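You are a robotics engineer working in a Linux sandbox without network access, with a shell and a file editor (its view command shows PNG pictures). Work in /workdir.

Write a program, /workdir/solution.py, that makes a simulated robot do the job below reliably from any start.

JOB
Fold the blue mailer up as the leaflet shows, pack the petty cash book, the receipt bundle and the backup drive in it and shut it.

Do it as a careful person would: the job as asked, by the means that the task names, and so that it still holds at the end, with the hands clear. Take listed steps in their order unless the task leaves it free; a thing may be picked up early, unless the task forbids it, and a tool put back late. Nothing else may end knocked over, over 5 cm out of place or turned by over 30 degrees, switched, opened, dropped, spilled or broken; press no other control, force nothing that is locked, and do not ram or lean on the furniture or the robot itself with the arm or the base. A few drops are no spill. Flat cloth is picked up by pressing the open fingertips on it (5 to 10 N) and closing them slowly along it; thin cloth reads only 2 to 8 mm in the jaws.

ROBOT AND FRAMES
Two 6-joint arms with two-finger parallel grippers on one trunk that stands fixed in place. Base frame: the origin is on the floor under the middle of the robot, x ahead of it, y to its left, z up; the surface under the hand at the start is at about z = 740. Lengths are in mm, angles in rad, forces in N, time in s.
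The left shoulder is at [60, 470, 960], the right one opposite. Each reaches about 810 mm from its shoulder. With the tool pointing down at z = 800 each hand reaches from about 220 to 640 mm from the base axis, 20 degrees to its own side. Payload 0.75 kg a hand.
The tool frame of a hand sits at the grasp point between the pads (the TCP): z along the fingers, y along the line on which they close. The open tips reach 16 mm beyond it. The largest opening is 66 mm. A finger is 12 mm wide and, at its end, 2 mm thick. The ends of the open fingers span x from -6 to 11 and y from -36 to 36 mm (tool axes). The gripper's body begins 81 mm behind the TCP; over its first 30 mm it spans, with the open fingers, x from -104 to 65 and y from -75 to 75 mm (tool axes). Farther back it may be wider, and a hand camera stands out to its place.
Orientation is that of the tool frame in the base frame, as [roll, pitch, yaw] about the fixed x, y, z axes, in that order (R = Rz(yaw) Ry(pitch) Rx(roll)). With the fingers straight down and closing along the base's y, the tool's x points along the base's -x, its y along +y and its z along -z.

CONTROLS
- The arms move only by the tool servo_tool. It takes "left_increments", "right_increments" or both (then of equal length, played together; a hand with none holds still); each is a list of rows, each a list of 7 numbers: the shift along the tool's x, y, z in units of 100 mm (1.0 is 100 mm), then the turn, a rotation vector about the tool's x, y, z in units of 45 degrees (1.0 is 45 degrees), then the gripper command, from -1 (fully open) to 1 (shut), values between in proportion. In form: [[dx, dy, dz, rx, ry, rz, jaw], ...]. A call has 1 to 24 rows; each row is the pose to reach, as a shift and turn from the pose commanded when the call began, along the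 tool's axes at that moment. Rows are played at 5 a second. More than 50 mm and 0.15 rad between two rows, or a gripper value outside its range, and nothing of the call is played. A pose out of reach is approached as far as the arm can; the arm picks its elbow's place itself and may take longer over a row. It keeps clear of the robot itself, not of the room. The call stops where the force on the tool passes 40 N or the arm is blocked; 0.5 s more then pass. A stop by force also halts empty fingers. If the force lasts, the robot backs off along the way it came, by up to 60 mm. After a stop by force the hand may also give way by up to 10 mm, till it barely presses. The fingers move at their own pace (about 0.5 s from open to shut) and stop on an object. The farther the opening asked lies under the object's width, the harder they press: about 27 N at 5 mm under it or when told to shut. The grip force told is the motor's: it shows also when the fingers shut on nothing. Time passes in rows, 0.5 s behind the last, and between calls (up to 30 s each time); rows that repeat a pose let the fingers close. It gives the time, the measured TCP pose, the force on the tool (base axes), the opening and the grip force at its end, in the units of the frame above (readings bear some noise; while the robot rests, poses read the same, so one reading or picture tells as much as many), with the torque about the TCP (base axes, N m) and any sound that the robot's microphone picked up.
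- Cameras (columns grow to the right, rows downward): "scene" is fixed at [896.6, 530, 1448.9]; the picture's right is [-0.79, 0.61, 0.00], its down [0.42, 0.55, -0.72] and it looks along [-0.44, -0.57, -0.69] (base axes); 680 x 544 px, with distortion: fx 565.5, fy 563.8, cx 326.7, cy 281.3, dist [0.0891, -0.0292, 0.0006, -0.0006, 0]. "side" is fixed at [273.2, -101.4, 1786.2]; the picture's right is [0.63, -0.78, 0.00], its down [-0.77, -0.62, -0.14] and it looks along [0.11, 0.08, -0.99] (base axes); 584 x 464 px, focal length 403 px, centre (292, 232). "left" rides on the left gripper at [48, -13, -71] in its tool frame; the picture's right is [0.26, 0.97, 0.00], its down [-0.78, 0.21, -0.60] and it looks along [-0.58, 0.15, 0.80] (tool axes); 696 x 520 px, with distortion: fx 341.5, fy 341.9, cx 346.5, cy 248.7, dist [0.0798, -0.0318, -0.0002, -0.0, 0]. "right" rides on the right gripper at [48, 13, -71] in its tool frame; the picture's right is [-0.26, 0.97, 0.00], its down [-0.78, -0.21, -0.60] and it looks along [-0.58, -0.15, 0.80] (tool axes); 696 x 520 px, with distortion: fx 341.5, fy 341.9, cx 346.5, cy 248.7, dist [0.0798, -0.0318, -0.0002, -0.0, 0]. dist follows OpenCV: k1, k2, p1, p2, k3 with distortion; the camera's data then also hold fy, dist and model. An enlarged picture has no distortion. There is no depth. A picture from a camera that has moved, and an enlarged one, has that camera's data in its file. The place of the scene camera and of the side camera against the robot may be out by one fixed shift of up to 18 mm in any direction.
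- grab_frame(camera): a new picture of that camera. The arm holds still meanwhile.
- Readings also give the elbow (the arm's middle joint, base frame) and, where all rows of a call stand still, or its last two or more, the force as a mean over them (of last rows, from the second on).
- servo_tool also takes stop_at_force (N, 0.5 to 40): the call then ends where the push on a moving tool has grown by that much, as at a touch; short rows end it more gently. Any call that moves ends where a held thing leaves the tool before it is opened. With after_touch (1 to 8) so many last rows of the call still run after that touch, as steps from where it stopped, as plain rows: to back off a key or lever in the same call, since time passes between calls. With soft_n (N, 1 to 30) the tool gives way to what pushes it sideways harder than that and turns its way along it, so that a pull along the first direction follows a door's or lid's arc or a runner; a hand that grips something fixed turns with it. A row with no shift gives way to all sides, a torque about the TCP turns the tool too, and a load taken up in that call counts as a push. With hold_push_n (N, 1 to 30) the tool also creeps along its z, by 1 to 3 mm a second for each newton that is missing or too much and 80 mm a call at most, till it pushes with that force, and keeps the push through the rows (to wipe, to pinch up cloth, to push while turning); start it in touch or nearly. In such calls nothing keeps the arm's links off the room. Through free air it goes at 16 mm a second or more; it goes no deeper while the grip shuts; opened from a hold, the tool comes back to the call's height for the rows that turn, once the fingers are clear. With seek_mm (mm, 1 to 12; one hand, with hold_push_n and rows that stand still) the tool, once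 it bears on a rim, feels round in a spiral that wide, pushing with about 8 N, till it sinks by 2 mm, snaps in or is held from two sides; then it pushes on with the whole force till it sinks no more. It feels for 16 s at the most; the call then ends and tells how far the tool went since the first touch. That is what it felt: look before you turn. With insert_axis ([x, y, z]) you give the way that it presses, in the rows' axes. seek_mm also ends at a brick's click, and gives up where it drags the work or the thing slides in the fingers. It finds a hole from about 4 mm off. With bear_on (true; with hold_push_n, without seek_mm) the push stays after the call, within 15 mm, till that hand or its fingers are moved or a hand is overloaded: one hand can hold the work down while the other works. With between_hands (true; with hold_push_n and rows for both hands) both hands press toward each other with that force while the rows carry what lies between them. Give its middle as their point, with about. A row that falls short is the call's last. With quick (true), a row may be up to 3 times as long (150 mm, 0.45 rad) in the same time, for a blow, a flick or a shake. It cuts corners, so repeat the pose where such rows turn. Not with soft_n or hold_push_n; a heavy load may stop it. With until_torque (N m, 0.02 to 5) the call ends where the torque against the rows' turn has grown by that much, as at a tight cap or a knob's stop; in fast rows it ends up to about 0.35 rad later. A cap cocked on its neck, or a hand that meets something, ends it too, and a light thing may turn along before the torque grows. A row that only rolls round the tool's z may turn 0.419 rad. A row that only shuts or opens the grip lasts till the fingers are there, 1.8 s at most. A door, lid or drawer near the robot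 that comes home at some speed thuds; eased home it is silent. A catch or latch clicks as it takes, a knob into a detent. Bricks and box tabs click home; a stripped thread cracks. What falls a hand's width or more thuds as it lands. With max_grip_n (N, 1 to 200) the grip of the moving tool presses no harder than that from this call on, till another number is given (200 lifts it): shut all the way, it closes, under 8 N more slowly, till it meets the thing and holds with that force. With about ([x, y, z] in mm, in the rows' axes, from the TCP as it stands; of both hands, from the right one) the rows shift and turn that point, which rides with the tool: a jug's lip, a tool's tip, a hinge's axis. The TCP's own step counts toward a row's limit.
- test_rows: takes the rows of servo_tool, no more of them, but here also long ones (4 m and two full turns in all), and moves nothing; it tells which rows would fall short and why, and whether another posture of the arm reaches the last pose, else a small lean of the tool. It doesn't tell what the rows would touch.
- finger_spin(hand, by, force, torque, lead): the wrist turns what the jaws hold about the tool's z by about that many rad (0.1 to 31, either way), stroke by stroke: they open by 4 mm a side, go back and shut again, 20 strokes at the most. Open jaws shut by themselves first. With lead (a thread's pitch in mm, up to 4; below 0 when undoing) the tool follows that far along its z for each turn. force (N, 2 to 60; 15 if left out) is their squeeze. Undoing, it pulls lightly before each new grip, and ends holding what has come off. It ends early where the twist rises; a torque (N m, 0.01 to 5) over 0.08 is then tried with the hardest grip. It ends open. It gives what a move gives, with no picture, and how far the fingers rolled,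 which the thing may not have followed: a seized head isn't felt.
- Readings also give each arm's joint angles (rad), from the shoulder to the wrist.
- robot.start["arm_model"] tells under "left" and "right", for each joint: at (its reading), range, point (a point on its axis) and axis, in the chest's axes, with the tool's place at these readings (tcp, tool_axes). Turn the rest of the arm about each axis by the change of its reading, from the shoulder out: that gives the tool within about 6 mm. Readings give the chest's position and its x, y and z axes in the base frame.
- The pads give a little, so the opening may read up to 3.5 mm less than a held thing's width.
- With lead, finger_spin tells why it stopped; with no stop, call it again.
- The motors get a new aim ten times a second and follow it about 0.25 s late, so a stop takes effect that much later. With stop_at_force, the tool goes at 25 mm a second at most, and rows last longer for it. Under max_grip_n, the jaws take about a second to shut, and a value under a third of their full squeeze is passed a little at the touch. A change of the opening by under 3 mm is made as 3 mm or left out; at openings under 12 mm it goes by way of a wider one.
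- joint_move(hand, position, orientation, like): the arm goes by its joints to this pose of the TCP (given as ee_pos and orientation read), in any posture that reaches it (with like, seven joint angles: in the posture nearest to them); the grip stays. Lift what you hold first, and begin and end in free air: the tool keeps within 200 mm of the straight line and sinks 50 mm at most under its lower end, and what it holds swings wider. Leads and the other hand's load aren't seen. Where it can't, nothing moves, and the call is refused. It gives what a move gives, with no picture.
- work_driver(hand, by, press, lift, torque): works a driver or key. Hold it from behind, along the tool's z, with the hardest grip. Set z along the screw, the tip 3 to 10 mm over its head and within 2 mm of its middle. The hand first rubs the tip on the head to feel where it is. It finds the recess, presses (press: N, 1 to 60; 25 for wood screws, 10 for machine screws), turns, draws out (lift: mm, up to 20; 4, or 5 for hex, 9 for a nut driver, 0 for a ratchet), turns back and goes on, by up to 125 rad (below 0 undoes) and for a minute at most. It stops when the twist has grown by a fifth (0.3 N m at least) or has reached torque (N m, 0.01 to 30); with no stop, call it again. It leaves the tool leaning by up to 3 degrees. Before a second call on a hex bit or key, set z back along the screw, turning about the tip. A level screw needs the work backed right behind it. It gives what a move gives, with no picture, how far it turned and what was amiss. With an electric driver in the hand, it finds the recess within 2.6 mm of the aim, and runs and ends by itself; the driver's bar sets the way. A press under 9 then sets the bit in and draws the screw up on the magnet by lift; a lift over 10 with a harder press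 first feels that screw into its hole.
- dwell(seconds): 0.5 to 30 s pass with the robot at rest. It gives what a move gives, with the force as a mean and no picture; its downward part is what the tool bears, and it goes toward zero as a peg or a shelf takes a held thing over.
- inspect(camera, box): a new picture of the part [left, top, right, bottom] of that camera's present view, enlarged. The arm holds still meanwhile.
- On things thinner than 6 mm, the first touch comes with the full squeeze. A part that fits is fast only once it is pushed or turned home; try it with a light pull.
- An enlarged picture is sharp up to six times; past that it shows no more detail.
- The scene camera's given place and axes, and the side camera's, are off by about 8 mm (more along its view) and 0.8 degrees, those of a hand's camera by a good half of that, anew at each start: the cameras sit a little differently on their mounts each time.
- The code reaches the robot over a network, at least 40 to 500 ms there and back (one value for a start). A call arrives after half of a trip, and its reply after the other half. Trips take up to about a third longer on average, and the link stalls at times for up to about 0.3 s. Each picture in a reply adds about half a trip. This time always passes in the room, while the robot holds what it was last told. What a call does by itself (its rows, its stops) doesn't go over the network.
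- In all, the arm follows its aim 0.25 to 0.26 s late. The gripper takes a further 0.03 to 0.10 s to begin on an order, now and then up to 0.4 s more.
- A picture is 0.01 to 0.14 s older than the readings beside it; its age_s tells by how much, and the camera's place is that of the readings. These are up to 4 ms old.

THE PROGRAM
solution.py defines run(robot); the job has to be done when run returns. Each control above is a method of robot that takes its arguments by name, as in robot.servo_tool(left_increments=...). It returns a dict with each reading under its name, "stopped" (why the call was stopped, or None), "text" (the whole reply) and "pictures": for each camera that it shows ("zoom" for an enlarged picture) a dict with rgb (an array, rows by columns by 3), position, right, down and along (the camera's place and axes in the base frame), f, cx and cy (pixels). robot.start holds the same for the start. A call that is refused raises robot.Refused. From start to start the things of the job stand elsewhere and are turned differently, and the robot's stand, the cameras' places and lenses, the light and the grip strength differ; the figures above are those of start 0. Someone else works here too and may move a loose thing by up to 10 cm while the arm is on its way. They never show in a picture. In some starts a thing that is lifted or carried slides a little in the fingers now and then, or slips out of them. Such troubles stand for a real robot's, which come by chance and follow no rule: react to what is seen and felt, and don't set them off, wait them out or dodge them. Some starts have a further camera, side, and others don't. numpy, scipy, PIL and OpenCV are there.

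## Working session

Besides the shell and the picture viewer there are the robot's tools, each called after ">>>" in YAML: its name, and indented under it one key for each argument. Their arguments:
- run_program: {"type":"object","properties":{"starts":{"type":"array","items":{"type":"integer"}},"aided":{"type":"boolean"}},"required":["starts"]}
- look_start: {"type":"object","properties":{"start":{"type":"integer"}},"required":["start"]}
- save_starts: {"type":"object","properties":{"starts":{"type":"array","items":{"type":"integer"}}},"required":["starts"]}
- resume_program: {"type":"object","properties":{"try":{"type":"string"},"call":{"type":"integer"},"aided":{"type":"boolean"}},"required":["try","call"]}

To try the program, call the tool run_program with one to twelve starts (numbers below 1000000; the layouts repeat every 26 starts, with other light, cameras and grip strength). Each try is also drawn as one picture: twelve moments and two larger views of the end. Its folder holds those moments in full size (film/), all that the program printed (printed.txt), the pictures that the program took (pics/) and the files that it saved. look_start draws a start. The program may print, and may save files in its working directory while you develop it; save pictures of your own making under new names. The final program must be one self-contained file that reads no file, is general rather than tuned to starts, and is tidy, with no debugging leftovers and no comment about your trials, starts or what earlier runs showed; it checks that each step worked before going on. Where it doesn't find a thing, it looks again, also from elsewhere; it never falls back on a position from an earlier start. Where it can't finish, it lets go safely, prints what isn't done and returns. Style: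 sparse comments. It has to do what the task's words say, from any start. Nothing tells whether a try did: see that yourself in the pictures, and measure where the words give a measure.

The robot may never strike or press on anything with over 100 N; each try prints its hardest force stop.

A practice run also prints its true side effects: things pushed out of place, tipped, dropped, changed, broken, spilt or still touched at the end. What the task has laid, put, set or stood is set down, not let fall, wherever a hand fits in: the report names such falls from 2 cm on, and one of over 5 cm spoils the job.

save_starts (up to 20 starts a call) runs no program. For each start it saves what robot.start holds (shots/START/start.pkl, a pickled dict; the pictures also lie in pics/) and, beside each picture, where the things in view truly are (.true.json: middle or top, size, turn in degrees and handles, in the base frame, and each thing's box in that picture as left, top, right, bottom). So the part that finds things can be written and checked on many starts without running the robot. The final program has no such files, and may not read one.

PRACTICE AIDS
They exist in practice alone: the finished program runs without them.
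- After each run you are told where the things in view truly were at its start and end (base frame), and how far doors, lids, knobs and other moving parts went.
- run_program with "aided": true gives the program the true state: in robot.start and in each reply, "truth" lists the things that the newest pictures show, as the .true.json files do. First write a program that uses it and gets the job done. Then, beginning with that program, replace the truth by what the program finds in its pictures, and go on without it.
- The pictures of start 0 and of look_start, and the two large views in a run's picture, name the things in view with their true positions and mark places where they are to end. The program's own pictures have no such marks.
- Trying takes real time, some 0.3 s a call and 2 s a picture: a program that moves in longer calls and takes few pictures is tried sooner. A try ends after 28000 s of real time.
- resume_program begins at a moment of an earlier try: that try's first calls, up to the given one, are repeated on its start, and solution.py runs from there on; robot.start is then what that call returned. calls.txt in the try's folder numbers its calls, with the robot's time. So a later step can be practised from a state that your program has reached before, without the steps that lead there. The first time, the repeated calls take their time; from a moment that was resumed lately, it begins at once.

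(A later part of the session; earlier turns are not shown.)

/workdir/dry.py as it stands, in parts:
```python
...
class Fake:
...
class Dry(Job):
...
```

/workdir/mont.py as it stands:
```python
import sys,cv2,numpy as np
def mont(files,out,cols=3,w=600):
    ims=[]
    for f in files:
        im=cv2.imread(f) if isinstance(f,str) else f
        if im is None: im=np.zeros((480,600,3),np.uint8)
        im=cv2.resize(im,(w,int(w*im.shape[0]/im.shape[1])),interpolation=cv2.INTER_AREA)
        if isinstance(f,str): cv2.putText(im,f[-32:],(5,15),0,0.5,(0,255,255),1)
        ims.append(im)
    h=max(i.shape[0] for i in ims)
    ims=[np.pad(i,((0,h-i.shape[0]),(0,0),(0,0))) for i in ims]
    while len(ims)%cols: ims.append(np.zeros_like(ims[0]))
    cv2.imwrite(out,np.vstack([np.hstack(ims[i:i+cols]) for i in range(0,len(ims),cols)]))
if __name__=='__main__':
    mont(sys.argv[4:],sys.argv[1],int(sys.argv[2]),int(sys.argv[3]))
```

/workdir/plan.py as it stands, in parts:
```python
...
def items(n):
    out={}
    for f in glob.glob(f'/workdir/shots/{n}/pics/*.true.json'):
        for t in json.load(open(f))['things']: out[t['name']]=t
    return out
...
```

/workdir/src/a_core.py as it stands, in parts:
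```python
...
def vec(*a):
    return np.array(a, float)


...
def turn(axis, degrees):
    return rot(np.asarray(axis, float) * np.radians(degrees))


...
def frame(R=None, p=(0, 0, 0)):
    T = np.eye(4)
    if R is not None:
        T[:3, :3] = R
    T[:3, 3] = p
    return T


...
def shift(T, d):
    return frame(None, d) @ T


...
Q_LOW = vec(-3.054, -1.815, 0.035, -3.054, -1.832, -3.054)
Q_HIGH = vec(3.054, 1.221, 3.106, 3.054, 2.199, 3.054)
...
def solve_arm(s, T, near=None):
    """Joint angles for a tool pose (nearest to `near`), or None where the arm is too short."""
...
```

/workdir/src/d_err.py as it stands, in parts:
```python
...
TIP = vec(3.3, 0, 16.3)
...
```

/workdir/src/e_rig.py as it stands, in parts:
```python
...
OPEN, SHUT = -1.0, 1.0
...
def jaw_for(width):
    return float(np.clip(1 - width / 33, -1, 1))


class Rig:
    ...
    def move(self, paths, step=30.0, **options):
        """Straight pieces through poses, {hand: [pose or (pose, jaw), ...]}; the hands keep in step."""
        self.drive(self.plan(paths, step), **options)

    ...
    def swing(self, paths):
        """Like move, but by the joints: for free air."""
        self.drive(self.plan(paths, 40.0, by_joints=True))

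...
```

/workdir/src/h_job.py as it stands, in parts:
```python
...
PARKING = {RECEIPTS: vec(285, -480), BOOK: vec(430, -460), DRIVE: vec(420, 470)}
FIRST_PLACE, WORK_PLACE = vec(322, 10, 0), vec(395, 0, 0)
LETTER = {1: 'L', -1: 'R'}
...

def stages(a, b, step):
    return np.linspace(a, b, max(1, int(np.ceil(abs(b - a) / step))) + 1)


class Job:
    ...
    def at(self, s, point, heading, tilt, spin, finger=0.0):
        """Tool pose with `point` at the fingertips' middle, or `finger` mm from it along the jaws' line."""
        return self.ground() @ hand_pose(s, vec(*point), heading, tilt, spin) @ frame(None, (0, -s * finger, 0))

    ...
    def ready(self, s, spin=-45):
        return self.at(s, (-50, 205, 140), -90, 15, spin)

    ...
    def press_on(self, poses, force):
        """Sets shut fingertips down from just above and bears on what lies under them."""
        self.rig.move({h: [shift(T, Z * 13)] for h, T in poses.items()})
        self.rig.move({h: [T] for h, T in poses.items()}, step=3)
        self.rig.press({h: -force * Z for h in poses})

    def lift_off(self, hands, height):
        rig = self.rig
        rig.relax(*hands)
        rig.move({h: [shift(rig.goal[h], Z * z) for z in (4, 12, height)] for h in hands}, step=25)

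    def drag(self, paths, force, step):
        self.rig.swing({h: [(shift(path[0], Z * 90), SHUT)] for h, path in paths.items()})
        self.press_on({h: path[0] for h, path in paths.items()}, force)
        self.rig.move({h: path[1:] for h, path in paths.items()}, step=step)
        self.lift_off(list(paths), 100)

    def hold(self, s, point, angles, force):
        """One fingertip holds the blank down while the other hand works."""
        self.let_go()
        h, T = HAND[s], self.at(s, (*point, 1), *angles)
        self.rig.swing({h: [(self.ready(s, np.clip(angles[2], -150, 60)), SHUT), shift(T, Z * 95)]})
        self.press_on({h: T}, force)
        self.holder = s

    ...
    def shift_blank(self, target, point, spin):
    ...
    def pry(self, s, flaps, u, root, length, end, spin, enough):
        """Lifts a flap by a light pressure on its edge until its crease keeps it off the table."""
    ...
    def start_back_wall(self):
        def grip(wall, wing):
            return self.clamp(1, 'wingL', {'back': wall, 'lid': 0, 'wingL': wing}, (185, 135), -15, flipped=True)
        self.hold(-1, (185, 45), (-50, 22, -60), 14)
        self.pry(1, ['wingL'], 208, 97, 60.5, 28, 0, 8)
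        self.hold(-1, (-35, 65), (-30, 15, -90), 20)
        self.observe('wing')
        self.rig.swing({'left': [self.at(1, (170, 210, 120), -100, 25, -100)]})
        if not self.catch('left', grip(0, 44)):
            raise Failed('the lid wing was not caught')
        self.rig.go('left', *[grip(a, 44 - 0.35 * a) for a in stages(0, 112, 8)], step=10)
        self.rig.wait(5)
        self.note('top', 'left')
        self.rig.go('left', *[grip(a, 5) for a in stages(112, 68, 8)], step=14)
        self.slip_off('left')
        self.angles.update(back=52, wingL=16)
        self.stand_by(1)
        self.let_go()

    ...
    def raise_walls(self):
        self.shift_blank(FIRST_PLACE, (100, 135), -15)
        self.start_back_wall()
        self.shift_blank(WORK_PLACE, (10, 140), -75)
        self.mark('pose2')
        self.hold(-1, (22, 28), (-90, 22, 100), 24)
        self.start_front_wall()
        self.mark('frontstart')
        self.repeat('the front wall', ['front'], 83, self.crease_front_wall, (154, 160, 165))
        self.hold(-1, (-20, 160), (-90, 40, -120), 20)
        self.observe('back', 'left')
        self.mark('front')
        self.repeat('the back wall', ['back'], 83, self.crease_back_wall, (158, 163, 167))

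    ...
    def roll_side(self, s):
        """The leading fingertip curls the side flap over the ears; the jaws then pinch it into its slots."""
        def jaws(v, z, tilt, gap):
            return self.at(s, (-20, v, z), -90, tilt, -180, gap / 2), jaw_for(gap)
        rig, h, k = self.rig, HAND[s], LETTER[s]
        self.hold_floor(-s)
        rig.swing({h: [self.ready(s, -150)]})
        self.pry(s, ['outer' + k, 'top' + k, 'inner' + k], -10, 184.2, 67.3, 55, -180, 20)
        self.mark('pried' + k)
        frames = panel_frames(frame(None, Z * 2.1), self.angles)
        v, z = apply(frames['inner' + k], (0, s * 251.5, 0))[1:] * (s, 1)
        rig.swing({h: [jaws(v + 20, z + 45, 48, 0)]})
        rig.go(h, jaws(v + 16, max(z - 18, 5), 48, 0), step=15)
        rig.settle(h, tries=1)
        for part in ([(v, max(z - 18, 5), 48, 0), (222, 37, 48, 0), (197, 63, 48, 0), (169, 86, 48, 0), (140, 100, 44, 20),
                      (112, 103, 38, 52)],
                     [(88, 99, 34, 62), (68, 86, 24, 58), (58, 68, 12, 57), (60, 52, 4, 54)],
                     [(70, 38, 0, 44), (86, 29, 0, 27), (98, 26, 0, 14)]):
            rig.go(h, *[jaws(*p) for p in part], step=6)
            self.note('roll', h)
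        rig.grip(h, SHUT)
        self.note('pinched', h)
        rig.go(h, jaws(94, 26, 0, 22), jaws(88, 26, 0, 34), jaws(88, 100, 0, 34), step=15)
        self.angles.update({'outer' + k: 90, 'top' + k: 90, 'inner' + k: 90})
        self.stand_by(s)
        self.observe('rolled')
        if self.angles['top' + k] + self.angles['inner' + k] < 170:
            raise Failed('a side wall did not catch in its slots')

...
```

```bash
cd /workdir && cat src/e_rig.py src/g_cal.py; cat mk.sh devtail.py
```

```text
# ---------------------------------------------------------------- moving

OPEN, SHUT = -1.0, 1.0
STIFFNESS = vec(170, 330, 230, 65, 100, 10) * 1000


def slack(s, q):
    """How far each joint sags under its command, and how far friction holds it back (rad)."""
    reach = np.linalg.norm(apply(links(s, q)[-1], (0, 0, -130))[:2] - (60, 470 * s)) / 100 - 4
    return (np.radians([0, 1.2 + 0.32 * reach, 0.27, 0, 0.05, 0]),
            np.radians([0.15, 1.05 + 0.12 * reach, 0.4, 0.15, 0.22, 0.16]))


def jaw_for(width):
    return float(np.clip(1 - width / 33, -1, 1))


class Rig:
    """The two arms. Poses are true tool poses; joint offsets and friction are made up for on the way to the motors."""

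    def __init__(self, robot):
        self.robot = robot
        self.now = robot.start
        self.error = {h: np.zeros(12) for h in HANDS}
        self.fixed = {c: View(p).pose for c, p in robot.start['pictures'].items() if c in ('scene', 'side')}
        self.jaw = {h: OPEN for h in HANDS}
        self.aim, self.goal, self.lean, self.bias, self.load = {}, {}, {}, {}, {}
        for h in HANDS:
            self.sync(h)

    def sync(self, h):
        self.aim[h], self.goal[h] = self.reading(h), self.pose(h)
        self.lean[h], self.bias[h], self.load[h] = np.zeros(6), np.zeros(6), np.zeros(3)

    def command(self, h, q):
        sag, friction = slack(SIDE[h], q)
        q = q + self.lean[h] * friction - sag + self.bias[h] + self.load[h] @ jacobian(SIDE[h], q)[:3] / STIFFNESS
        return links(SIDE[h], q - np.radians(self.error[h][:6]))[-1]

    def jump(self, h, T):
        """Goes by the joints; afterwards the commanded pose is known exactly."""
        q = self.solve(h, T, None)
        aim = self.command(h, q)
        self.now = self.robot.joint_move(hand=h, position=aim[:3, 3].tolist(),
                                         orientation=Rotation.from_matrix(aim[:3, :3]).as_euler('xyz').tolist(),
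                                         like=np.insert(q * joint_signs(SIDE[h]), 2, 0).tolist())
        self.aim[h], self.goal[h] = aim, T

    def reading(self, h):
        return frame(Rotation.from_euler('xyz', self.now[h + '_orientation']).as_matrix(), self.now[h + '_ee_pos'])

    def motors(self, h, T=None):
        q = np.delete(self.now[h + '_joint angles'], 2) * joint_signs(SIDE[h])
        exact = solve_arm(SIDE[h], self.reading(h) if T is None else T, q)
        return exact if exact is not None and np.abs(exact - q).max() < 0.02 else q

    def joints(self, h):
        return self.motors(h) + np.radians(self.error[h][:6])

    def pose(self, h):
        return links(SIDE[h], self.joints(h))[-1]

    def force(self, h):
        return np.array(self.now[h + '_force'], float)

    def width(self, h):
        return self.now[h + '_gripper_width']

    def send(self, paths, **options):
        """Plays motor poses, {hand: [(pose, jaw), ...]}."""
        n = max(map(len, paths.values()))
        for i in range(0, n, 24):
            rows = {}
            for h, path in paths.items():
                steps = [(inv(self.aim[h]) @ T, jaw) for T, jaw in path[i:i + 24]]
                rows[h + '_increments'] = [[*(D[:3, 3] / 100).tolist(), *(rotvec(D[:3, :3]) / (np.pi / 4)).tolist(), jaw]
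                                           for D, jaw in steps]
                self.aim[h], self.jaw[h] = path[i:i + 24][-1]
            self.now = self.robot.servo_tool(**rows, **options)
            if self.now['stopped'] or 'out of reach' in self.now['text']:
                for h in HANDS:
                    self.sync(h)
                raise Blocked(self.now['stopped'] or 'a pose was out of reach')

    def plan(self, paths, step, by_joints=False):
        """Joint angles and jaw values, row by row, on the way through the given poses."""
        state = {h: (self.goal[h], self.jaw[h], solve_arm(SIDE[h], self.goal[h], self.joints(h))) for h in paths}
        rows = {h: [] for h in paths}
        for i in range(max(map(len, paths.values()))):
            ends, count = {}, 1
            for h, path in paths.items():
                point = path[min(i, len(path) - 1)]
                T, jaw = point if isinstance(point, tuple) else (point, state[h][1])
                ends[h] = (T, jaw, self.solve(h, T, None if by_joints else state[h][2]))
                D = inv(state[h][0]) @ T
                count = max(count, np.linalg.norm(apply(D, TIP) - TIP) / step,
                            np.linalg.norm(rotvec(D[:3, :3])) / min(0.125, step / 120),
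                            np.abs(ends[h][2] - state[h][2]).max() / 0.15 * by_joints)
            count = int(np.ceil(count))
            for h, (T, jaw, end) in ends.items():
                A, before, begin = state[h]
                q = begin
                for t in np.arange(1, count + 1) / count:
                    q = begin + t * (end - begin) if by_joints else self.solve(h, blend(A, T, t), q)
                    rows[h].append((q, float(before + t * (jaw - before))))
                state[h] = (T, jaw, q)
        return rows

    def solve(self, h, T, near):
        q = solve_arm(SIDE[h], T, near)
        if q is None or not in_range(q - np.radians(self.error[h][:6]), 0.015):
            raise Failed(f'the {h} arm cannot reach {np.round(T[:3, 3])}')
        return q

    def drive(self, rows, **options):
        """Plays planned rows, with each motor led by its friction in the way it is to turn."""
        paths = {}
        for h, path in rows.items():
            at, paths[h] = solve_arm(SIDE[h], self.goal[h], self.joints(h)), []
            for q, jaw in path:
                self.lean[h] = np.clip(self.lean[h] + (q - at) / 0.002, -1, 1)
                self.bias[h] = self.bias[h] * np.exp(-np.abs(q - at).max() / 0.3)
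                paths[h].append((self.command(h, q), jaw))
                at = q
            self.goal[h] = links(SIDE[h], at)[-1]
        self.send(self.spread(paths), **options)

    def spread(self, paths):
        """Puts rows in between wherever a step is longer than the robot takes."""
        out, before = {h: [] for h in paths}, dict(self.aim)
        for row in zip(*paths.values()):
            steps = [inv(before[h]) @ T for h, (T, _) in zip(paths, row)]
            n = 1 + int(max(max(np.linalg.norm(D[:3, 3]) / 49, np.linalg.norm(rotvec(D[:3, :3])) / 0.145) for D in steps))
            for h, (T, jaw) in zip(paths, row):
                out[h] += [(blend(before[h], T, (i + 1) / n), jaw) for i in range(n)]
                before[h] = T
        return out

    def move(self, paths, step=30.0, **options):
        """Straight pieces through poses, {hand: [pose or (pose, jaw), ...]}; the hands keep in step."""
        self.drive(self.plan(paths, step), **options)

    def go(self, h, *path, **options):
        self.move({h: list(path)}, **options)

    def swing(self, paths):
        """Like move, but by the joints: for free air."""
        self.drive(self.plan(paths, 40.0, by_joints=True))

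    def grip(self, h, jaw, force=200):
        self.send({h: [(self.aim[h], jaw)]}, max_grip_n=force)

    def wait(self, seconds):
        self.now = self.robot.dwell(seconds=seconds)

    def tip(self, h):
        return apply(self.pose(h), TIP)

    def miss(self, h):
        return self.tip(h) - apply(self.goal[h], TIP)

    def settle(self, *hands, within=1.0, tries=4):
        """Creeps up on the goal joint by joint: a joint that fell short is asked for that much more."""
        for _ in range(tries):
            paths = {}
            for h in hands:
                if np.linalg.norm(self.miss(h)) > within:
                    s, q = SIDE[h], self.joints(h)
                    goal = solve_arm(s, self.goal[h], q)
                    lag = goal - q
                    far = np.abs(lag) * np.linalg.norm(jacobian(s, q)[:3], axis=0) > 0.4 * within
                    self.bias[h] = np.clip(self.bias[h] + far * lag * np.where(lag * self.lean[h] > 0, 1, 0.5), -0.012, 0.012)
                    self.lean[h] = np.where(far, np.sign(lag), self.lean[h])
                    paths[h] = [(self.command(h, goal), self.jaw[h])]
            if not paths:
                break
            self.send(self.spread(paths))

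    def press(self, loads, rows=3):
        """Changes, over some rows, the force that each hand is to bear on its work where it stands."""
        paths = {}
        for h, load in loads.items():
            q, paths[h] = solve_arm(SIDE[h], self.goal[h], self.joints(h)), []
            for self.load[h] in np.linspace(self.load[h], load, rows + 1)[1:]:
                paths[h].append((self.command(h, q), self.jaw[h]))
        self.send(self.spread(paths))

    def relax(self, *hands, lift=0.3):
        """Takes the load off hands that press down, too little for the joints' friction to let them rise."""
        paths = {}
        for h in hands:
            q = self.joints(h)
            rise = np.linalg.lstsq(jacobian(SIDE[h], q), vec(0, 0, 1, 0, 0, 0), rcond=1e-6)[0]
            self.goal[h], self.bias[h], self.load[h] = self.pose(h), np.zeros(6), np.zeros(3)
            self.lean[h] = lift * np.clip(rise / 0.001, -1, 1)
            paths[h] = [(self.command(h, q), self.jaw[h])]
        self.send(self.spread(paths))

    def view(self, camera, picture):
        view = View(picture)
        if camera in HANDS:
            view.motors = self.motors(camera, view.pose @ inv(MOUNT[SIDE[camera]]))
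            view.pose = camera_pose(SIDE[camera], view.motors, self.error[camera])
        else:
            view.pose = self.fixed[camera]
        hulls = []
        for h in HANDS:
            hulls += arm_hulls(SIDE[h], self.joints(h), self.width(h))[:2 if h == camera else None]
        hide(view, hulls, 6 if camera in HANDS else 2)
        return view

    def look(self, camera):
        return self.view(camera, self.robot.grab_frame(camera=camera)['pictures'][camera])


# ---------------------------------------------------------------- getting to know the arms

def hand_pose(s, point, heading, tilt, spin):
    """Tool pose with the fingertips' middle at `point`; given for the left hand, mirrored for the right (s = -1)."""
    R = attitude(s * heading, tilt, s * spin)
    return frame(R, vec(1, s, 1) * point - R @ TIP)


def rest_pose(s):
    return hand_pose(s, (340, 390, 980), -90, 10, -60)


# fingertip place (y from the blank's middle), heading, tilt, spin
SURVEY = [((330, 230, 960), -90, 10, -50), ((300, 130, 930), -90, 0, -10), ((290, 40, 860), -70, 25, 10),
          ((330, -30, 850), -90, 35, 55), ((400, 40, 900), -90, 30, -60), ((470, 60, 900), -80, 20, -150),
          ((480, 190, 880), -130, 15, -170), ((400, 260, 840), -90, 15, -110), ((300, 270, 830), -90, 35, -70),
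          ((310, 200, 850), 0, 15, -20)]
SURVEY_PAIRS = [(0, 0), (1, 9), (2, 8), (3, 7), (4, 7), (5, 6), (6, 5), (7, 4), (8, 3), (9, 2), (0, 1)]


def calibrate(rig):
    """Looks at the flat blank from many postures to learn the arms' and cameras' errors; gives the blank's place."""
    views = [rig.view(c, p) for c, p in rig.robot.start['pictures'].items()]
    for h in HANDS:
        rig.jump(h, rest_pose(SIDE[h]))
    place = search_blank(views + [rig.look(c) for c in rig.fixed])
    if place is None:
        raise Failed('the blank was not found')
    sightings, across = [], np.clip(place[1], -50, 50)
    for n, pair in enumerate(SURVEY_PAIRS):
        rig.swing({h: [hand_pose(SIDE[h], SURVEY[i][0] + Y * SIDE[h] * across, *SURVEY[i][1:])]
                   for h, i in zip(HANDS, pair)})
        for h in HANDS:
            view = rig.look(h)
            seen = sight_blank(view, on_table(*place), 8 if n < 3 else 2)
            if seen:
                sightings.append((SIDE[h], view.motors, *seen))
        if sightings:
            place, rig.error, misfit = adjust(sightings, place)
    print('CAL', len(sightings), misfit.round(1).max())
    rig.swing({h: [rest_pose(SIDE[h])] for h in HANDS})
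    for c in rig.fixed:
        view = rig.look(c)
        if sight_blank(view, on_table(*place), 3):
            rig.fixed[c] = view.pose
    return place
#!/bin/bash
cat src/[a-y]_*.py "$@" devtail.py > solution.py; python3 -m py_compile solution.py


import pickle
class Spy:
    def __init__(s,robot):
        s.r=robot; s.start=robot.start; s.Refused=robot.Refused; s.log=[]; s.truth={}; s.tag=''
        s.note('start',{},robot.start)
    def note(s,name,k,r):
        for t in r.get('truth') or []: s.truth[t['name'].replace('blue mailer ','')]=t
        d={a:b for a,b in r.items() if a!='pictures'}
        P={c:{a:(b if a!='rgb' else cv2.imencode('.png',np.ascontiguousarray(b))[1]) for a,b in p.items()} for c,p in r.get('pictures',{}).items()}
        s.log.append((name,k,d,P,s.tag))
    def __getattr__(s,name):
        def f(**k):
            r=getattr(s.r,name)(**k); s.note(name,k,r); return r
        return f
    def mark(s,name,rig,**extra):
        """checkpoint for resume_program"""
        d={k:v for k,v in rig.__dict__.items() if k not in('robot','now')}
        n=len(s.log)-1+s.base
        pickle.dump((n,d,extra,s.truth),open(f'ck_{name}.pkl','wb')); print('MARK',name,'call',n)
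    base=0
    NAMES={'front wall':'front','back wall':'back','lid':'lid','tuck flap':'tuck',**{f'{a} {b}':c+a[0].upper() for a in('left','right') for b,c in(('back ear','earB'),('front ear','earF'),('lid wing','wing'),('outer wall','outer'),('wall top','top'),('inner wall','inner'))}}
    def angles(s):
        return {s.NAMES[t['name'][12:]]:t['now'] for t in s.log[-1][2].get('truth',[]) if 'now' in t}
    def tell(s,tag,rig=None,*hands):
        b=s.truth.get('blue mailer',{})
        o=f"{tag} box{b.get('centre')} {b.get('yaw',0)+90} t{b.get('tilt')} "+' '.join(f'{k}={v:.0f}' for k,v in sorted(s.angles().items()) if abs(v)>0.9)
        for h in hands: o+=f" |{h[0]} miss{rig.miss(h)} F{rig.force(h).round().astype(int)} w{rig.width(h):.0f}"
        print(o)
    def restore(s,path):
        n,d,extra,tr=pickle.load(open('/workdir/runs/'+path,'rb')); s.base=n; s.truth={**tr,**s.truth}
        rig=Rig.__new__(Rig); rig.__dict__.update(d); rig.robot=s; rig.now=s.start if 'left_ee_pos' in s.start else s.dwell(seconds=0.5)
        if 'lean' not in d: rig.lean={h:np.zeros(6) for h in HANDS}; rig.bias={h:np.zeros(6) for h in HANDS}
        if 'load' not in d: rig.load={h:np.zeros(3) for h in HANDS}
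        return rig,extra
    def save(s): pickle.dump(s.log,open('log.pkl','wb'))
np.set_printoptions(suppress=True,linewidth=200,precision=1)
def run(robot):
    spy=Spy(robot)
    try: experiment(spy)
    except Exception:
        import traceback; print(traceback.format_exc()[-900:])
    finally: spy.save()
```

```bash
cd /workdir && cat dry.py; cat dev.py
```

```text
import os; os.environ['OPENBLAS_NUM_THREADS']='1'
from dev import *
from scipy.spatial import ConvexHull
import inspect as insp
NAMES=['fA','fB','rail','d405','bridge','cam','neck','upper','fore','fore2','wrist']
def plate2(o):
    g=np.stack(np.meshgrid(np.arange(o[:,0].min(),o[:,0].max(),12),np.arange(o[:,1].min(),o[:,1].max(),12)),-1).reshape(-1,2)
    g=g[inside(o,g)]; return np.vstack([np.c_[g,np.zeros(len(g))],rim_samples(o,5)[0]])
PL2={n:plate2(p[3]) for n,p in PANELS.items()}
EQ=lambda H: np.unique(ConvexHull(H).equations.round(5),axis=0)
def dense(H): return np.linspace(H[:,None],H[None],5).reshape(-1,3)
def gap(A,B):
    if np.linalg.norm(A.mean(0)-B.mean(0))>260: return 99
    f=lambda A,B:(dense(B)@(e:=EQ(A))[:,:3].T+e[:,3]).max(1).min()
    return min(f(A,B),f(B,A))
class Fake:
    def __init__(s):
        s.cmd={h:rest_pose(SIDE[h]) for h in HANDS}; s.w={h:66. for h in HANDS}; s.t=0; s.n=0; s.job=None; s.q={h:solve_arm(SIDE[h],s.cmd[h]) for h in HANDS}
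        s.start={**s.reply(),'pictures':{}}; s.on=True
    def reply(s):
        r={'stopped':None,'text':'','time':s.t}
        for h in HANDS:
            T=s.cmd[h]; r.update({h+'_ee_pos':T[:3,3],h+'_orientation':Rotation.from_matrix(T[:3,:3]).as_euler('xyz'),h+'_joint angles':np.insert(s.q[h]*joint_signs(SIDE[h]),2,0),h+'_force':[0,0,0],h+'_gripper_width':max(s.w[h],1.8)})
        return r
    def dwell(s,seconds): s.t+=seconds+0.6; s.n+=1; return s.reply()
    def joint_move(s,hand,position,orientation,like):
        s.cmd[hand]=frame(Rotation.from_euler('xyz',orientation).as_matrix(),position); s.q[hand]=solve_arm(SIDE[hand],s.cmd[hand]); s.t+=2.5; return s.reply()
    def servo_tool(s,**k):
        T0=dict(s.cmd); hs=[h for h in HANDS if h+'_increments' in k]; n=len(k[hs[0]+'_increments']); s.t+=0.75+0.2*n; s.n+=1; worst={}
        def rec(key,d,lim):
            if d<lim: worst[key]=min(worst.get(key,99),round(d))
        j=s.job
        if s.on and j.place is not None:
            F=panel_frames(on_table(*j.place),j.angles); P=[(m,apply(F[m],PL2[m])) for m in PANELS]; allP=np.vstack([p for m,p in P]); lab=sum([[m]*len(p) for m,p in P],[])
        for i in range(n):
            for h in hs:
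                r=np.array(k[h+'_increments'][i]); s.cmd[h]=T0[h]@frame(rot(r[3:6]*np.pi/4),r[:3]*100); s.w[h]=33*(1-r[6]); s.q[h]=solve_arm(SIDE[h],s.cmd[h],s.q[h])
            if not s.on or (n-1-i)%2: continue
            HH={h:arm_hulls(SIDE[h],s.q[h],s.w[h]) for h in HANDS}
            for h in hs:
                q=s.q[h]; m=np.degrees(np.minimum(q-Q_LOW,Q_HIGH-q)); rec(f'{h[0]}.j{m.argmin()}',m.min(),9); rec(h[0]+'.sing',np.degrees(q[4]),14)
                for nm,H in zip(NAMES,HH[h]):
                    if nm=='upper': continue
                    lo=H[H[:,2]<885]
                    if len(lo): rec(f'{h[0]}.{nm}-BEAM',lo[:,0].min()-195,3)
                    if nm not in('fA','fB'): rec(f'{h[0]}.{nm}-TABLE',H[:,2].min()-TABLE,14)
                    if j.place is not None and nm!='fore':
                        e=EQ(H); d=(allP@e[:,:3].T+e[:,3]).max(1); a=d.argmin()
                        if nm in('fA','fB'):
                            if 'swing' in [f.function for f in insp.stack(0)[:6]]: rec(f'{h[0]}.f-{lab[a]}',d[a]-1.4,8)
                        else: rec(f'{h[0]}.{nm}-{lab[a]}',d[a]-1.4,8)
            if np.linalg.norm(s.cmd['left'][:3,3]-s.cmd['right'][:3,3])<330:
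                for na,A in zip(NAMES,HH['left']):
                    for nb,B in zip(NAMES,HH['right']):
                        if 'upper' not in(na,nb): rec(f'HH {na}-{nb}',gap(A,B),18)
        if worst:
            st=[f'{f.function}:{f.lineno}' for f in insp.stack(0) if f.filename.endswith(('h_job.py','g_cal.py'))]
            print(f'{s.t:.0f}',' '.join(st[:2]),worst)
        return s.reply()
import builtins
def slack(s,q): return np.zeros(6),np.zeros(6)
STIFFNESS=STIFFNESS*1e6
class Dry(Job):
    n=0
    def observe(s,tag,*a):
        if tag=='shift' and getattr(s,'dragged',0): s.place=s.dragged_to; s.dragged=0
        if tag=='pry':
            fr=insp.stack(0)[1].frame.f_locals
            if fr['attempt']:
                for f in fr['flaps']: s.angles[f]=0 if f[:3]=='out' else 15 if f[:3] in('top','inn','win') else 26
    def drag(s,paths,force,step):
        loc=insp.stack(0)[1].frame.f_locals; Job.drag(s,paths,force,step)
        if 'target' in loc: s.place=loc['target']
        else:
            for n in loc['names']: s.items[n]=vec(*PARKING[n],s.items[n][2])
    def find_items(s,*a): pass
    def note(s,*a): pass
    def mark(s,*a): pass
if __name__=='__main__':
    n=int(sys.argv[1]); o={}
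    for f in glob.glob(f'shots/{n}/pics/*.true.json'):
        for t in json.load(open(f))['things']: o[t['name']]=t
    f=Fake(); j=f.job=Dry(f); b=o['blue mailer']; j.place=vec(*b['centre'][:2],b['yaw']+90)
    j.items={k:vec(*o[k]['centre'][:2],o[k]['yaw']+90) for k in PARKING}
    want=sys.argv[2:]
    if 'cal' in want:
        for pair in SURVEY_PAIRS: j.rig.swing({h:[hand_pose(SIDE[h],SURVEY[i][0]+Y*SIDE[h]*np.clip(j.place[1],-50,50),*SURVEY[i][1:])] for h,i in zip(HANDS,pair)}); print(pair)
        j.rig.swing({h:[rest_pose(SIDE[h])] for h in HANDS}); want.remove('cal')
        if not want: sys.exit()
    for name,step in j.steps():
        f.on=not want or name in want
        if f.on: print('==',name,round(f.t),f.n)
        step()
        if want and name==want[-1]: break
    print('time',f.t,f.n)
import glob,json,pickle,os,sys
import numpy as np
for f in sorted(glob.glob('/workdir/src/[a-y]_*.py')): exec(compile(open(f).read(),f,'exec'))
np.set_printoptions(suppress=True,linewidth=200,precision=2)
from mont import mont
POSES={int(k):v for k,v in json.load(open('/workdir/poses.json')).items()}
def pic(f):
    c=json.load(open(f.replace('.png','.json'))); c['rgb']=cv2.imread(f)[...,::-1]; return c
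def rundir(n): return glob.glob(f'/workdir/runs/{int(n):03d}_*')[0] if str(n).isdigit() else glob.glob(f'/workdir/runs/*{n}')[0]
def bgr(v): return np.ascontiguousarray(v.rgb[...,::-1].astype(np.uint8))
def drawbox(im,v,pose,ang,sc=1,col=(0,255,255)):
    F=panel_frames(pose,ang)
    for n,p in PANELS.items():
        o=p[3]; o=np.vstack([np.linspace(a,b,6) for a,b in zip(o,np.roll(o,-1,0))])
        P=apply(F[n],np.c_[o,np.full(len(o),0)])
        if (apply(inv(v.pose),P)[:,2]<10).any(): continue
        px=(v.project(P)+0.5)*sc-0.5
        cv2.polylines(im,[(px*8).astype(np.int32)],True,col,1,cv2.LINE_AA,3)
    return im
def fitcam(v,pose,reaches=(30,20,12,6,3,3)):
    for r in reaches:
        i,f,n=rim_edges(v,pose,r)
        if len(i)<15: return None
        P=apply(pose,RIM[i]+Z*CARD/2); T0=v.pose
        s=least_squares(lambda x:np.r_[np.sum((v.project(P,T0@nudge(x))-f)*n,1),x[:3]*0.02,x[3:]*0.05],np.zeros(6),loss='cauchy',f_scale=max(0.5,r/5))
        v.pose=T0@nudge(s.x)
    return i,s.fun[:-6],s
def loadlog(n):
    L=pickle.load(open(rundir(n)+'/log.pkl','rb'))
    for l in L:
        for p in l[3].values(): p['rgb']=cv2.imdecode(p['rgb'],1)
    return L
def readq(r,h):
    q=np.delete(r[h+'_joint angles'],2)*joint_signs(SIDE[h])
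    T=frame(Rotation.from_euler('xyz',r[h+'_orientation']).as_matrix(),r[h+'_ee_pos'])
    e=solve_arm(SIDE[h],T,q)
    return (e if e is not None and np.abs(e-q).max()<0.02 else q),T
```

```bash
cd /workdir && python3 - <<'E'
import re
p='src/h_job.py'; s=open(p).read()
s=s.replace("FIRST_PLACE, WORK_PLACE = vec(322, 10, 0), vec(395, 0, 0)","FIRST_PLACE, WORK_PLACE = vec(330, 10, 3), vec(402, 0, 0)")
s=s.replace("self.hold(-1, (-35, 65), (-30, 15, -90), 20)","self.hold(-1, (-28, 65), (-35, 13, -90), 20)")
s=s.replace("self.shift_blank(WORK_PLACE, (10, 140), -75)","self.shift_blank(WORK_PLACE, (-10, 140), -75)")
s=s.replace("""        self.rig.swing({h: [(shift(path[0], Z * 90), SHUT)] for h, path in paths.items()})
        self.press_on({h: path[0] for h, path in paths.items()}, force)
        self.rig.move({h: path[1:] for h, path in paths.items()}, step=step)
        self.lift_off(list(paths), 100)""","""        self.rig.swing({h: [(shift(path[0], Z * 70), SHUT)] for h, path in paths.items()})
        self.press_on({h: path[0] for h, path in paths.items()}, force)
        self.rig.move({h: path[1:] for h, path in paths.items()}, step=step)
        self.lift_off(list(paths), 70)""")
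open(p,'w').write(s)
E
time python3 dry.py 0 walls earsL earsR 2>&1 | cut -c1-330
```

```text
== walls 39 18
113 catch:159 start_back_wall:182 {'l.j5': 4}
115 catch:160 start_back_wall:182 {'l.j5': 8}
120 catch:162 start_back_wall:182 {'l.j5': 8}
121 catch:163 start_back_wall:182 {'l.j5': 8}
122 catch:164 start_back_wall:182 {'l.j5': 8}
159 drag:77 shift_blank:119 {'l.rail-wingL': -10}
160 lift_off:71 drag:78 {'l.rail-wingL': -5}
162 lift_off:72 drag:78 {'l.rail-wingL': -1}
203 catch:160 start_front_wall:197 {'l.cam-BEAM': 1, 'l.wrist-BEAM': -4}
204 catch:161 start_front_wall:197 {'l.cam-BEAM': 0}
205 catch:161 start_front_wall:197 {'l.wrist-BEAM': -5}
206 catch:161 start_front_wall:197 {'l.cam-BEAM': -1}
208 catch:162 start_front_wall:197 {'l.wrist-BEAM': -2}
250 lift_off:71 let_go:91 {'r.rail-front': 5}
277 crease_back_wall:237 repeat:262 {'l.rail-wingL': -4, 'l.d405-wingL': 6, 'l.bridge-wingL': 7, 'l.neck-wingL': 8}
291 crease_back_wall:241 repeat:262 {'l.rail-wingL': -8}
== earsL 295 133
300 crease_ear:283 <lambda>:300 {'l.rail-BEAM': 3}
305 crease_ear:284 <lambda>:300 {'l.d405-wingL': 1, 'l.cam-earFL': -3}
306 crease_ear:285 <lambda>:300 {'l.cam-earFL': -9}
315 crease_ear:288 <lambda>:300 {'l.cam-earFL': -5, 'l.d405-wingL': 5}
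328 crease_ear:284 <lambda>:300 {'l.rail-wingL': 8, 'l.bridge-wingL': 1, 'l.neck-wingL': 7}
338 crease_ear:288 <lambda>:300 {'l.bridge-wingL': 2, 'l.neck-wingL': 6}
== earsR 341 147
357 press_on:67 hold:85 {'l.rail-earFL': 1, 'l.cam-earBL': 3}
362 crease_ear:283 <lambda>:300 {'r.rail-BEAM': 3}
367 crease_ear:284 <lambda>:300 {'r.cam-earFR': -3}
368 crease_ear:285 <lambda>:300 {'r.cam-earFR': -9}
377 crease_ear:288 <lambda>:300 {'r.cam-earFR': -5}
390 crease_ear:284 <lambda>:300 {'r.d405-wingR': -4, 'r.bridge-wingR': 1}
391 crease_ear:285 <lambda>:300 {'r.d405-wingR': 0}
400 crease_ear:288 <lambda>:300 {'r.d405-wingR': -3, 'r.bridge-wingR': 4}
time 402.90000000000003 168
real	0m6.227s
user	0m5.975s
sys	0m0.143s
```

```bash
cd /workdir && time python3 dry.py 0 rollR rollL free book receipts drive wings0 wings lid tuck press 2>&1 | cut -c1-330
```

```text
== rollR 403 168
Traceback (most recent call last):
  File "/workdir/dry.py", line 93, in <module>
    step()
    ~~~~^^
  File "/workdir/src/h_job.py", line 478, in <lambda>
    ('rollR', lambda: self.roll_side(-1)), ('rollL', lambda: self.roll_side(1)), ('free', self.let_go),
                      ~~~~~~~~~~~~~~^^^^
  File "/workdir/src/h_job.py", line 321, in roll_side
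    rig.go(h, *[jaws(*p) for p in part], step=6)
    ~~~~~~^^^^^^^^^^^^^^^^^^^^^^^^^^^^^^^^^^^^^^
  File "/workdir/src/e_rig.py", line 146, in go
    self.move({h: list(path)}, **options)
    ~~~~~~~~~^^^^^^^^^^^^^^^^^^^^^^^^^^^^
  File "/workdir/src/e_rig.py", line 143, in move
    self.drive(self.plan(paths, step), **options)
               ~~~~~~~~~^^^^^^^^^^^^^
  File "/workdir/src/e_rig.py", line 96, in plan
    ends[h] = (T, jaw, self.solve(h, T, None if by_joints else state[h][2]))
                       ~~~~~~~~~~^^^^^^^^^^^^^^^^^^^^^^^^^^^^^^^^^^^^^^^^^^
  File "/workdir/src/e_rig.py", line 114, in solve
    raise Failed(f'the {h} arm cannot reach {np.round(T[:3, 3])}')
dev.Failed: the right arm cannot reach [ 379. -123.  835.]
real	0m2.179s
user	0m2.098s
sys	0m0.076s
```

```bash
cd /workdir && cat > tmp/t1.py <<'E'
import sys; sys.path.insert(0,'/workdir')
from dry import *
f=Fake(); j=f.job=Dry(f); j.place=WORK_PLACE.copy()
s=1
def jaws(v, z, tilt, gap,sp=-180,u=-20):
    return j.at(s, (u, v, z), -90, tilt, sp, gap / 2)
for p in [(260,5,48,0), (222, 37, 48, 0), (197, 63, 48, 0), (169, 86, 48, 0), (140, 100, 44, 20),(112, 103, 38, 52),(88, 99, 34, 62), (68, 86, 24, 58), (58, 68, 12, 57), (60, 52, 4, 54),(70, 38, 0, 44), (86, 29, 0, 27), (98, 26, 0, 14)]:
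    print(p,np.degrees(solve_arm(1,jaws(*p))).round(), np.degrees(solve_arm(1,jaws(*p,sp=0))).round())
print(np.degrees(Q_LOW),np.degrees(Q_HIGH))
E
python3 tmp/t1.py
```

```text
(260, 5, 48, 0) [  -9.   35.  125.  -81.   48. -117.] [ -9.  35. 124. -80.  48.  62.]
(222, 37, 48, 0) [ -15.   30.  125.  -81.   47. -125.] [-15.  30. 123. -80.  47.  53.]
(197, 63, 48, 0) [ -19.   26.  123.  -79.   46. -133.] [-19.  26. 122. -78.  46.  46.]
(169, 86, 48, 0) [ -24.   23.  121.  -77.   44. -141.] [-23.  24. 120. -76.  45.  38.]
(140, 100, 44, 20) [ -28.   22.  117.  -70.   40. -152.] [-30.  22. 114. -67.  41.  22.]
(112, 103, 38, 52) [ -33.   23.  113.  -59.   37. -166.] [-37.  23. 105. -51.  39.   0.]
(88, 99, 34, 62) [ -36.   25.  109.  -51.   36. -177.] [-41.  26.  98. -41.  40. -13.]
(68, 86, 24, 58) [-42.  28. 100. -29.  39. 158.] [-46.  32.  87. -23.  45. -32.]
(58, 68, 12, 57) [-47.  33.  90. -11.  48. 140.] [-51.  40.  75.  -9.  56. -46.]
(60, 52, 4, 54) [-49.  38.  84.  -3.  56. 133.] [-52.  46.  67.  -3.  64. -51.]
(70, 38, 0, 44) [-50.  40.  81.   0.  58. 130.] [-52.  47.  68.   0.  65. -52.]
(86, 29, 0, 27) [-49.  40.  83.   0.  56. 131.] [-51.  44.  75.   0.  61. -51.]
(98, 26, 0, 14) [-49.  40.  85.   0.  55. 131.] [-49.  42.  80.   0.  58. -49.]
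[-174.98 -103.99    2.01 -174.98 -104.97 -174.98] [174.98  69.96 177.96 174.98 125.99 174.98]
```

```bash
cd /workdir && python3 - <<'E'
p='src/h_job.py'; s=open(p).read()
s=s.replace("""            return self.at(s, (-20, v, z), -90, tilt, -180, gap / 2), jaw_for(gap)""","""            return leaned(self.at(s, (-22, v, z), -90, tilt, 0, -gap / 2), 16), jaw_for(gap)""")
s=s.replace("""        rig.swing({h: [self.ready(s, -150)]})
        self.pry(s, ['outer' + k, 'top' + k, 'inner' + k], -10, 184.2, 67.3, 55, -180, 20)""","""        self.pry(s, ['outer' + k, 'top' + k, 'inner' + k], -12, 184.2, 67.3, 55, 0, 20)""")
s=s.replace("""def stages(a, b, step):""","""def leaned(T, degrees):
    \"\"\"The pose swung about the jaws' line at the fingertips, which draws the gripper's body back.\"\"\"
    R = turn(Y, -degrees)
    return T @ frame(R, TIP - R @ TIP)


def stages(a, b, step):""")
open(p,'w').write(s)
E
time python3 dry.py 0 rollR rollL free book receipts drive wings0 wings lid tuck press 2>&1 | cut -c1-330
```

```text
== rollR 403 168
446 roll_side:326 <lambda>:483 {'r.sing': 13}
== rollL 454 193
470 press_on:73 hold:91 {'r.cam-topR': -2, 'r.rail-outerR': -4}
513 roll_side:326 <lambda>:483 {'l.sing': 13, 'l.d405-wingL': 8}
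515 roll_side:326 <lambda>:483 {'l.d405-wingL': 6}
516 roll_side:328 <lambda>:483 {'l.d405-wingL': 6}
518 roll_side:330 <lambda>:483 {'l.d405-wingL': 6}
== free 521 225
522 lift_off:77 let_go:97 {'r.cam-topR': 7}
== book 528 228
547 pack:361 <lambda>:484 {'r.rail-wingR': 1, 'r.rail-lid': 1}
548 pack:362 <lambda>:484 {'r.rail-lid': -3}
550 pack:363 <lambda>:484 {'r.rail-lid': -3}
551 pack:365 <lambda>:484 {'r.rail-lid': -3}
554 pack:366 <lambda>:484 {'r.rail-lid': -3, 'r.rail-tuck': -1}
== receipts 556 244
576 pack:361 <lambda>:484 {'r.rail-wingR': 1, 'r.rail-lid': 1}
577 pack:362 <lambda>:484 {'r.rail-lid': -2}
579 pack:363 <lambda>:484 {'r.rail-lid': -3}
580 pack:365 <lambda>:484 {'r.rail-lid': -2}
583 pack:366 <lambda>:484 {'r.rail-lid': -2, 'r.rail-tuck': 0}
== drive 585 260
602 pack:361 <lambda>:485 {'l.rail-wingL': 0, 'l.rail-lid': 2}
603 pack:362 <lambda>:485 {'l.rail-lid': -2}
605 pack:363 <lambda>:485 {'l.rail-lid': -2}
606 pack:365 <lambda>:485 {'l.rail-lid': -2}
609 pack:366 <lambda>:485 {'l.rail-lid': -2, 'l.rail-tuck': 0}
== wings0 611 276
Traceback (most recent call last):
  File "/workdir/dry.py", line 93, in <module>
    step()
    ~~~~^^
  File "/workdir/src/h_job.py", line 380, in start_wings
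    rig.move({HAND[s]: [grip(s, a) for a in np.linspace(begin[s], 92, 11)] for s in sides}, step=12)
    ~~~~~~~~^^^^^^^^^^^^^^^^^^^^^^^^^^^^^^^^^^^^^^^^^^^^^^^^^^^^^^^^^^^^^^^^^^^^^^^^^^^^^^^^^^^^^^^^
  File "/workdir/src/e_rig.py", line 143, in move
    self.drive(self.plan(paths, step), **options)
               ~~~~~~~~~^^^^^^^^^^^^^
  File "/workdir/src/e_rig.py", line 106, in plan
    q = begin + t * (end - begin) if by_joints else self.solve(h, blend(A, T, t), q)
                                                    ~~~~~~~~~~^^^^^^^^^^^^^^^^^^^^^^
  File "/workdir/src/e_rig.py", line 114, in solve
    raise Failed(f'the {h} arm cannot reach {np.round(T[:3, 3])}')
dev.Failed: the left arm cannot reach [437. 128. 907.]
real	0m4.863s
user	0m4.807s
sys	0m0.039s
```

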